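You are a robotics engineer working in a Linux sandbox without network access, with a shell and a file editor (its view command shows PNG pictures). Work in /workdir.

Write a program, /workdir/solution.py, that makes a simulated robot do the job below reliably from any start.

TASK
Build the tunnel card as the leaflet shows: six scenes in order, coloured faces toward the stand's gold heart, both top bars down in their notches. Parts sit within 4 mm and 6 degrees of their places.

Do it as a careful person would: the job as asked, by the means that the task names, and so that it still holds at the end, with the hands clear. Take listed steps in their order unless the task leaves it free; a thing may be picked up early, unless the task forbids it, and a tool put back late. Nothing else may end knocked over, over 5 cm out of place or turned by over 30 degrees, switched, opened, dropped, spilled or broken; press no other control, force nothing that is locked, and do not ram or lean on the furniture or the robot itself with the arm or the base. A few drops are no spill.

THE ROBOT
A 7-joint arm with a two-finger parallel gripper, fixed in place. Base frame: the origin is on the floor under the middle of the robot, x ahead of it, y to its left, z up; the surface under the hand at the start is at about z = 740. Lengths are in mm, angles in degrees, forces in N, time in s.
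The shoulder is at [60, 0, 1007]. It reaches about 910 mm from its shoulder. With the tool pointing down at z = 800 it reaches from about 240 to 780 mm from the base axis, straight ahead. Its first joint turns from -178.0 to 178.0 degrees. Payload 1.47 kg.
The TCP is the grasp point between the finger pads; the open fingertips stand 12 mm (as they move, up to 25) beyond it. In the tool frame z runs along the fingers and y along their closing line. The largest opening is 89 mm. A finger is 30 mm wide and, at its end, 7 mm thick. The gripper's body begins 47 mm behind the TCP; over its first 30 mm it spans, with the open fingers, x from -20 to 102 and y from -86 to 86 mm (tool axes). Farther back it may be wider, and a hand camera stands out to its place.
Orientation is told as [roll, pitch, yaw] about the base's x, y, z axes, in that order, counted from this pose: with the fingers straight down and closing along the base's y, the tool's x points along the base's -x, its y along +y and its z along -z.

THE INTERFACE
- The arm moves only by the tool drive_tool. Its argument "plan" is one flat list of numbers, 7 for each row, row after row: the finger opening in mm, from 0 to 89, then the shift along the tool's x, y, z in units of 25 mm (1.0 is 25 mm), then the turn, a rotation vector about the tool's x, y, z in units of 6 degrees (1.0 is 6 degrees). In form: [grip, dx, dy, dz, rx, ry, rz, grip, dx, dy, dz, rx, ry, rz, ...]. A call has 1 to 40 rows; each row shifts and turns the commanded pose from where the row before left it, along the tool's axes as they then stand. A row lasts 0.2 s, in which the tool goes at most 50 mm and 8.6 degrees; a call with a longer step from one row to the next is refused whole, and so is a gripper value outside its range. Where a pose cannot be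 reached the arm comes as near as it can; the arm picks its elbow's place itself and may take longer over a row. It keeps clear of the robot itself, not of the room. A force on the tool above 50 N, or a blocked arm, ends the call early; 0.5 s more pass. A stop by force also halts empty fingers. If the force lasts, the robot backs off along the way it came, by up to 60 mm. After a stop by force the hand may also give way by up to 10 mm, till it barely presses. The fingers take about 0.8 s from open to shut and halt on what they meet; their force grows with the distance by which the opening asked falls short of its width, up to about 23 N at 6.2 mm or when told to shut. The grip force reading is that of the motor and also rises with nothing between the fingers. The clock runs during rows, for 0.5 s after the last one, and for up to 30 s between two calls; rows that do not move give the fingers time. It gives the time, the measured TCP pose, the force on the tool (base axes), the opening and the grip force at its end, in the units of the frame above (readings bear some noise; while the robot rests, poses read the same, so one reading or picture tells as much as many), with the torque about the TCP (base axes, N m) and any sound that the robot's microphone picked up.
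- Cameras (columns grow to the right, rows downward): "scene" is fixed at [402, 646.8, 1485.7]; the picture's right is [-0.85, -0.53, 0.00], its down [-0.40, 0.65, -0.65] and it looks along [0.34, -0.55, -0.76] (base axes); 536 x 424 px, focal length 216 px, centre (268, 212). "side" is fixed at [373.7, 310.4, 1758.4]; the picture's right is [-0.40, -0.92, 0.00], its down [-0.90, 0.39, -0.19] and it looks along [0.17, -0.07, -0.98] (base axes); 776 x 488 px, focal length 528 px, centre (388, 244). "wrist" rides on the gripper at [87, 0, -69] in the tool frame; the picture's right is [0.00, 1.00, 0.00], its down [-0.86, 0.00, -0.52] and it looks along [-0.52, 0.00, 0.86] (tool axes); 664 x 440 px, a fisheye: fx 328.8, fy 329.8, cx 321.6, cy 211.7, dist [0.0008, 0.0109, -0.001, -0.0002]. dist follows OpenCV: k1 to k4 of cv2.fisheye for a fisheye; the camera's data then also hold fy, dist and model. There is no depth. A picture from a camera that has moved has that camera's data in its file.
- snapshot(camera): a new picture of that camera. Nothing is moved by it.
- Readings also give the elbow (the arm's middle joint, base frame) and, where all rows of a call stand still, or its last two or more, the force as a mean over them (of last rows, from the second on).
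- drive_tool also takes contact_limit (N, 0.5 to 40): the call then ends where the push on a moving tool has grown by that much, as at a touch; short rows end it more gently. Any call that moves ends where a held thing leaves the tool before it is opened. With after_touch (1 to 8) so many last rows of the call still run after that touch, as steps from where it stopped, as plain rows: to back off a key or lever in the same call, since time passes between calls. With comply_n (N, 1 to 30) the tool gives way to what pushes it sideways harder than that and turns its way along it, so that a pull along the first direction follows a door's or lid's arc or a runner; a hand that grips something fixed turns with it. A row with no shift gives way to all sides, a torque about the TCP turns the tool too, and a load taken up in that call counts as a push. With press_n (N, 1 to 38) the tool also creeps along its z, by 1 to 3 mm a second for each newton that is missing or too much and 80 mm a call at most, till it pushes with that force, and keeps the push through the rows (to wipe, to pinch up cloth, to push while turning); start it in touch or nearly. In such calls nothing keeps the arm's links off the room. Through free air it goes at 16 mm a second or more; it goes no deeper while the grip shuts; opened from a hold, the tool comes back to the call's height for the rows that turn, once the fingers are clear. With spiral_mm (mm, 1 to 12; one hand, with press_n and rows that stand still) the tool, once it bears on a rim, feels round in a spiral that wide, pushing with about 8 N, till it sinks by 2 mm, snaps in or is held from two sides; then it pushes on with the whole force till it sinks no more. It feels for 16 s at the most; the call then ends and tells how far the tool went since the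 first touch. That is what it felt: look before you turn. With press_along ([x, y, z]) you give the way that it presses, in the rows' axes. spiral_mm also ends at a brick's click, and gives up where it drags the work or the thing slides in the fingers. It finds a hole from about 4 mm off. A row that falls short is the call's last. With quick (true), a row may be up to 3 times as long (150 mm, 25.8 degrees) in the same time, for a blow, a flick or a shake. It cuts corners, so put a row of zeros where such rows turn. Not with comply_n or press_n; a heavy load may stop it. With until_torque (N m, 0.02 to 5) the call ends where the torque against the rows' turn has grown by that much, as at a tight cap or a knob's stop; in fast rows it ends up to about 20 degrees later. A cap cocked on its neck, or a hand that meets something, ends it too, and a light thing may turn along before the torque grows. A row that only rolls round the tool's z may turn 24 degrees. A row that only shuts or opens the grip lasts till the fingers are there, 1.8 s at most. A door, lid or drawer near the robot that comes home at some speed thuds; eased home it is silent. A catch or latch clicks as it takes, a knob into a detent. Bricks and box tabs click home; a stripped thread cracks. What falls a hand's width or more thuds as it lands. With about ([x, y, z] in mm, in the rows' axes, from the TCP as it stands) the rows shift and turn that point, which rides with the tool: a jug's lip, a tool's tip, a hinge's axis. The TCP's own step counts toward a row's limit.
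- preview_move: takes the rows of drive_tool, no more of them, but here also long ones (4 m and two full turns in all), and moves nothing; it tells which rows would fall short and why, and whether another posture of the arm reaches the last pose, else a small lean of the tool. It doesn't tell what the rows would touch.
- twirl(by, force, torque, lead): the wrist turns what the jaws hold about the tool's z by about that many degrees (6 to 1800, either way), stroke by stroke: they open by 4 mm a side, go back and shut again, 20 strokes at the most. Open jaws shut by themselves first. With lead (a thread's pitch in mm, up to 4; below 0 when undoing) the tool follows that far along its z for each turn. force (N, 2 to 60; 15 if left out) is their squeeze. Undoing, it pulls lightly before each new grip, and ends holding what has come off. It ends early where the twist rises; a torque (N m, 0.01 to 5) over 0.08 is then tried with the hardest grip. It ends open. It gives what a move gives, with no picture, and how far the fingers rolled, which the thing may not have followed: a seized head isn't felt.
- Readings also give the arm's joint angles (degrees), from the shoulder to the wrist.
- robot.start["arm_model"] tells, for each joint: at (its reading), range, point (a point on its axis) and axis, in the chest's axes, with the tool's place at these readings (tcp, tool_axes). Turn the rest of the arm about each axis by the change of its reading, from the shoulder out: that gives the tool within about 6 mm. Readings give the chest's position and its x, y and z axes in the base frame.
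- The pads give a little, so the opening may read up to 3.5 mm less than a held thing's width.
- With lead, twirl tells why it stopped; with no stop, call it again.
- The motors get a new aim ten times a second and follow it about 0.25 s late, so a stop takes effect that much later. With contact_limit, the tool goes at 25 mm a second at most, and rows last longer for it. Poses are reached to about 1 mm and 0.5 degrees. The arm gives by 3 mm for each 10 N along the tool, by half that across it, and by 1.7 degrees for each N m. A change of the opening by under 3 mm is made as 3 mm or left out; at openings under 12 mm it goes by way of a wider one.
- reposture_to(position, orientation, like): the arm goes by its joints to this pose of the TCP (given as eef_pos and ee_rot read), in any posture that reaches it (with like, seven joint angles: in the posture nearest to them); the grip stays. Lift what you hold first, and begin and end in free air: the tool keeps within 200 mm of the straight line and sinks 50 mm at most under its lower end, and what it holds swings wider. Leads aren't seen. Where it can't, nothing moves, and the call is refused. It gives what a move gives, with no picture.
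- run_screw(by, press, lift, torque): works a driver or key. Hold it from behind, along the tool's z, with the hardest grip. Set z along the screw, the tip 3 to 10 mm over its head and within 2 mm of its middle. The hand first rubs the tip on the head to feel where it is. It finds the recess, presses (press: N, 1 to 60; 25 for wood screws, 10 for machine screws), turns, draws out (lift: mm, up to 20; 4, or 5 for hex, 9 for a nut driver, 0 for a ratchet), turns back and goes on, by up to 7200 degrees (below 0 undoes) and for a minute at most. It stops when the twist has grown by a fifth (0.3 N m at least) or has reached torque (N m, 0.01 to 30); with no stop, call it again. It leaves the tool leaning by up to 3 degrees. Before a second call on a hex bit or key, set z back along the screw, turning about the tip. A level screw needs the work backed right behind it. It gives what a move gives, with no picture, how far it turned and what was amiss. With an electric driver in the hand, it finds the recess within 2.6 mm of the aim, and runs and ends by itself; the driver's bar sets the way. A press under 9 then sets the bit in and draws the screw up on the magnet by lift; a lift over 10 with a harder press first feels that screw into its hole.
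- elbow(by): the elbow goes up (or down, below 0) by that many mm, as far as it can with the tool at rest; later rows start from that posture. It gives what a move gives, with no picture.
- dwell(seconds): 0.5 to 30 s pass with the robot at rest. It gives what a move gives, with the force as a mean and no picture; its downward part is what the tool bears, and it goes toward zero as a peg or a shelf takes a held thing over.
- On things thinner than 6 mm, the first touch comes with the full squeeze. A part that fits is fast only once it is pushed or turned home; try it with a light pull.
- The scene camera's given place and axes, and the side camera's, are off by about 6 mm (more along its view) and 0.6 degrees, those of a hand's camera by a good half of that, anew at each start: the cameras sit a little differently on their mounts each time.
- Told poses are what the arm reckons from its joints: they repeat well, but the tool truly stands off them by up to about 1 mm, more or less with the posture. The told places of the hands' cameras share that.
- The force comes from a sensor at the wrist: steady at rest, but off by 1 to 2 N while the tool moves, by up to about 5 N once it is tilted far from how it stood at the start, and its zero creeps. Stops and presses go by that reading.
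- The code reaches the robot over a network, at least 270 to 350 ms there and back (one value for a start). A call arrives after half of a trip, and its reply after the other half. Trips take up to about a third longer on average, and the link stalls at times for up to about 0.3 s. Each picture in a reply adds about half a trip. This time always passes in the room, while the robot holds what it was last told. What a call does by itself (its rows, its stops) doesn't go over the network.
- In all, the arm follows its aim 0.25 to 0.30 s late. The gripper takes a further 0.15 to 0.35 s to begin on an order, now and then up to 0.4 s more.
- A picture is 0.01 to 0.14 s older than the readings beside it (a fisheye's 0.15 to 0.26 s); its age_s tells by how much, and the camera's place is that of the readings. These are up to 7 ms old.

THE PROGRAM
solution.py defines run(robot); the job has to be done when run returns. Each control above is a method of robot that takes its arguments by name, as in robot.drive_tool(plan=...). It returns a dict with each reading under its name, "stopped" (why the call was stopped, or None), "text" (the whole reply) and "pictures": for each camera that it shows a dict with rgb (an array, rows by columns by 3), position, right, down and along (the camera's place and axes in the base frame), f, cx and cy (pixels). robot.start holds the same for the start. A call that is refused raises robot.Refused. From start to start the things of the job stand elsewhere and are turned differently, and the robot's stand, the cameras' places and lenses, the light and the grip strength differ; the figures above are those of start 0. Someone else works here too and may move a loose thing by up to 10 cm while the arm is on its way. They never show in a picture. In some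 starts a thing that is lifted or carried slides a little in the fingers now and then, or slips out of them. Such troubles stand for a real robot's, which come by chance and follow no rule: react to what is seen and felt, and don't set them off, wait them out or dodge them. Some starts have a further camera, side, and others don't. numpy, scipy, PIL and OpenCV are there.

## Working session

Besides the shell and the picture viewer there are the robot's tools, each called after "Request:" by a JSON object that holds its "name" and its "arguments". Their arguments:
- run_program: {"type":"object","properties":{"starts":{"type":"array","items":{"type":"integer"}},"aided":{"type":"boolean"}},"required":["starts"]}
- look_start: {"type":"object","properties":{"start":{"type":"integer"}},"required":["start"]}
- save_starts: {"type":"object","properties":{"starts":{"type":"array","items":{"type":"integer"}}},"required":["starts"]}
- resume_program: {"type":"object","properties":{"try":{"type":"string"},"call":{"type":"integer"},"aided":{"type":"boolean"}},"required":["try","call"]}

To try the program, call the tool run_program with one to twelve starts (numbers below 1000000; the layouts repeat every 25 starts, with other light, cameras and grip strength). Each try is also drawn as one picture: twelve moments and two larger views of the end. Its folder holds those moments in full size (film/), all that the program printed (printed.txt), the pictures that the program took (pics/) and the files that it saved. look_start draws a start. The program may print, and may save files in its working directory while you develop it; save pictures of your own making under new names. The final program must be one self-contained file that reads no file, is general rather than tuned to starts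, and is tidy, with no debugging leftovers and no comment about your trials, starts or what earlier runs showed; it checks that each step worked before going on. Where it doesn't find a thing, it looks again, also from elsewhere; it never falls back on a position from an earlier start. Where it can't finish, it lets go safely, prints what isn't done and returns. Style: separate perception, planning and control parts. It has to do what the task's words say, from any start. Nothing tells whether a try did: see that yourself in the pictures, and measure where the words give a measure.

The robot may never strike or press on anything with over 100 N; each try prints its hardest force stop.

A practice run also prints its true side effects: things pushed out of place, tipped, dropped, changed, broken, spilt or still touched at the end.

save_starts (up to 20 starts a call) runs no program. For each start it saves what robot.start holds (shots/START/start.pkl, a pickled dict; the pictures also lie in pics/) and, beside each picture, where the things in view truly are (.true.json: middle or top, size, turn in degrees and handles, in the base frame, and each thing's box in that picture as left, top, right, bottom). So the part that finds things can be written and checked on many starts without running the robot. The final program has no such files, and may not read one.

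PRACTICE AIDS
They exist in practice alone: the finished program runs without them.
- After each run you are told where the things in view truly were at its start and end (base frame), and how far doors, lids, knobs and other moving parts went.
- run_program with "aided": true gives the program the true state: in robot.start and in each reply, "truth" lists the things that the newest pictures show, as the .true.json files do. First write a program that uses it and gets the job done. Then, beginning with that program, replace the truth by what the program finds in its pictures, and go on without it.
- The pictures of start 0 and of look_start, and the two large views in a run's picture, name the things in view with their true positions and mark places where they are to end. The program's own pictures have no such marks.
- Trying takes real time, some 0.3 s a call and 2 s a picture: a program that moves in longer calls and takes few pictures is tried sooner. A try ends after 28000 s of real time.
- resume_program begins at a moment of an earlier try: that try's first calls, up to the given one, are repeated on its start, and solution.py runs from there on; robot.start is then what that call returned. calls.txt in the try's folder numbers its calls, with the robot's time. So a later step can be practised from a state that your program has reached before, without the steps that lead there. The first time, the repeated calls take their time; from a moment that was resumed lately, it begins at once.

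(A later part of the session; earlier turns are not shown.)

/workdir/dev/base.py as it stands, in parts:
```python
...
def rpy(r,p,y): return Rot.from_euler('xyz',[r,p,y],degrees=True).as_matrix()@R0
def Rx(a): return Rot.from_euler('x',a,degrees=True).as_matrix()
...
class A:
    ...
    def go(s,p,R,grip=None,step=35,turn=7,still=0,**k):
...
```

View /workdir/pics/a.png

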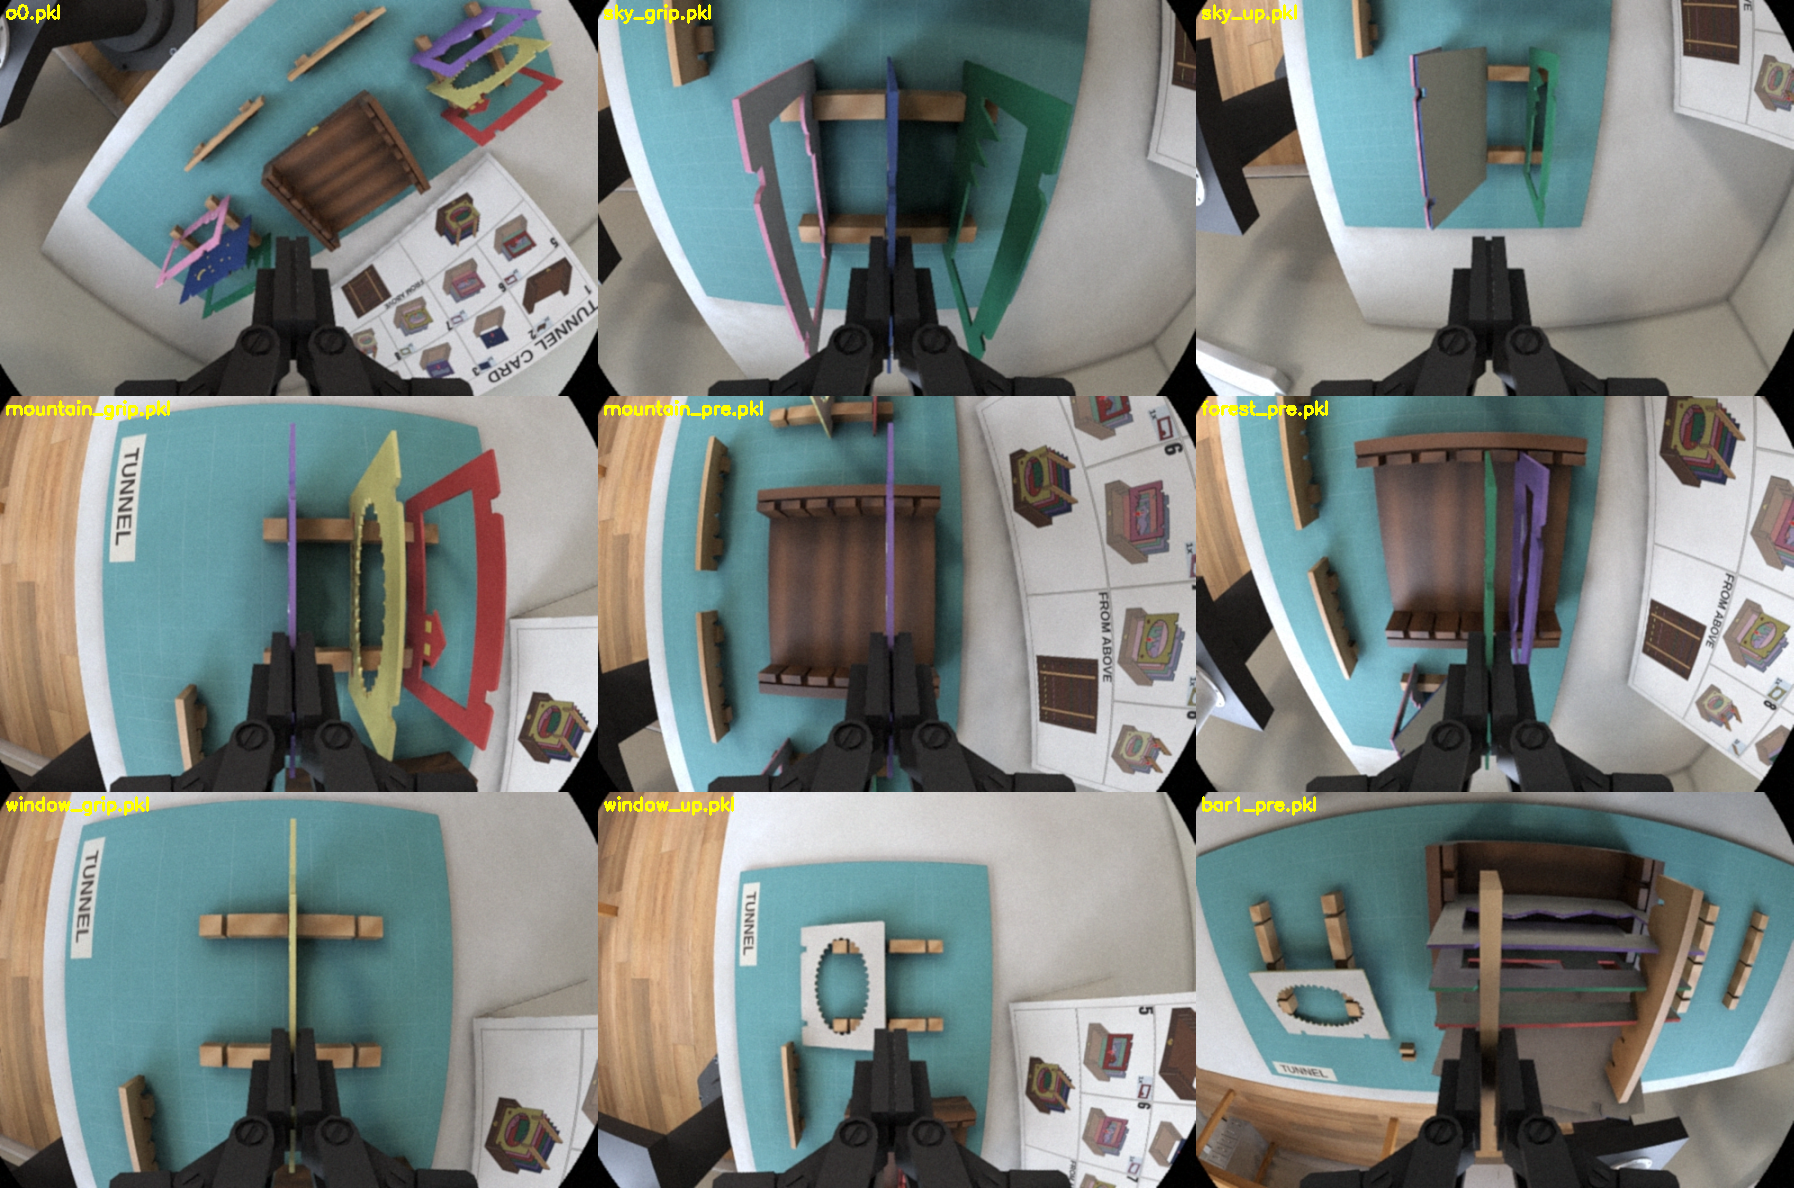

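```bash
cd /workdir; cat dev/base.py | sed "s/^        print('go'.*/        if s.last['stopped']: print('   stop',s.last['time'],s.p,s.last['stopped'][:60],s.last['contact_force'])/" > solution.py; cat >> solution.py <<'E'
def run(robot):
    np.set_printoptions(suppress=True)
    a=A(robot)
    T={}
    def note(r):
        for t in r.get('truth') or []:
            if 'bar' in t['name']: continue
            T[t['name'].split()[0]]=t
    note(robot.start)
    sky=np.array(T['sky']['centre']); c=np.array([sky[0]+23,sky[1]+225,0.]); c0=c.copy()
    def shot(name,what=None,pic=False):
        r=a.last
        if pic:
            r=robot.snapshot(camera='wrist')
            pickle.dump((r['pictures']['wrist'],a.last['eef_pos'],a.last['ee_rot'],r.get('truth')),open(name+'.pkl','wb'))
        note(r)
        ts=[t for t in r['truth'] if what and t['name'].startswith(what)]
        if ts:
            t=min(ts,key=lambda t:np.linalg.norm(t['centre']-a.p))
            print('T',a.last['time'],name,t['centre'],t['yaw'],t['tilt'],'rel',(np.array(t['centre'])-a.p).round(1),'w',a.last['gripper_width'],a.last['gripper_force'])
        return r
    D=rpy(0,0,-90)
    az=np.degrees(np.arctan2(c[1],c[0]-180))
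    a.last=robot.reposture_to(position=list(c+[-120,0,1050]),orientation=[0,0,-30],like=[az,0,0,110,0,70,-110])
    a.grip=0
    a.go(a.p,a.R,still=5); shot('o0',pic=True)
    a.go(c+[0,0,930],D,grip=20); shot('o1','grooved',True)
    for k,name in enumerate(['sky','mountain','forest','cottage','garden','window']):
        p=np.array(T[name]['centre'],float)
        tilt=30 if np.hypot(p[0]-60,p[1])>695 else 0
        R=Rx(tilt)@D; zt=R[:,2]
        a.go([a.p[0],a.p[1],960],a.R)
        a.go([p[0]-30,p[1]-30,950],R,grip=20); shot(name+'_look',name,True)
        p=np.array(T[name]['centre'],float)
        if T[name]['tilt']>5: continue
        x=c0[0]-25+45*round((p[0]-c0[0]+25)/45)
        off=-22 if tilt else 0
        tip=np.array([x,p[1]+off,854-(14 if tilt else 18)]); g=tip-24.7*zt
        a.go(g+[0,0,35],R); a.go(g,R,step=10)
        a.go(g,R,grip=0,still=5); shot(name+'_grip',name)
        a.go(g+[0,0,25],R,step=8); shot(name+'_25',name)
        def lost():
            if a.last['gripper_width']<1:
                a.go(a.p,a.R,still=6); shot(name+'_LOST',name,True); return True
        if lost(): continue
        a.go(g+[0,0,120],R,step=20); shot(name+'_up',name)
        if lost(): continue
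        c=np.array(T['grooved']['centre'],float)*[1,1,0]
        h=np.array([c[0]+55-22*k,c[1]+off,0])+[0,0,tip[2]+22]-24.7*zt
        a.go(h+[0,0,98],R,step=25); shot(name+'_over',name)
        if lost(): continue
        a.go(h+[0,0,40],R,step=20); shot(name+'_pre',name,True)
        if lost(): continue
        a.go(h+[0,0,-1],R,step=4,contact_limit=8); shot(name+'_in',name)
        a.go(a.p,R,grip=13,still=4)
        a.go(a.p+[0,0,50],R,step=12); shot(name+'_out',name)
    for k,s in enumerate((-1,1)):
        a.go([a.p[0],a.p[1],960],a.R)
        g=np.array([c0[0]-145,c0[1]+88*s,781-10+24.7])
        a.go(g+[0,0,160],D,grip=25);a.go(g+[0,0,60],D); shot(f'bar{k}_look','notched',True)
        a.go(g,D,step=10);a.go(g,D,grip=0,still=5); shot(f'bar{k}_grip','notched')
        a.go(g+[0,0,25],D,step=8);a.go(g+[0,0,150],D,step=20); shot(f'bar{k}_up','notched')
        def lost():
            if a.last['gripper_width']<1:
                a.go(a.p,a.R,still=6); shot(f'bar{k}_LOST','notched',True); return True
        if lost(): continue
        R=rpy(0,0,180); h=np.array([c[0],c[1]+45*s,876+13-10+24.7])
        a.go(h+[0,0,45],R,step=25)
        if lost(): continue
        a.go(h+[0,0,27],R,step=10); shot(f'bar{k}_pre','notched',True)
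        if lost(): continue
        a.go(h+[0,0,-2],R,step=4,contact_limit=8); shot(f'bar{k}_in','notched')
        a.go(a.p,R,grip=20,still=4)
        a.go(a.p+[0,0,50],R,step=12); shot(f'bar{k}_out','notched',True)
    shot('end','grooved')
    print('END')
E
```

```text
(no output)
```

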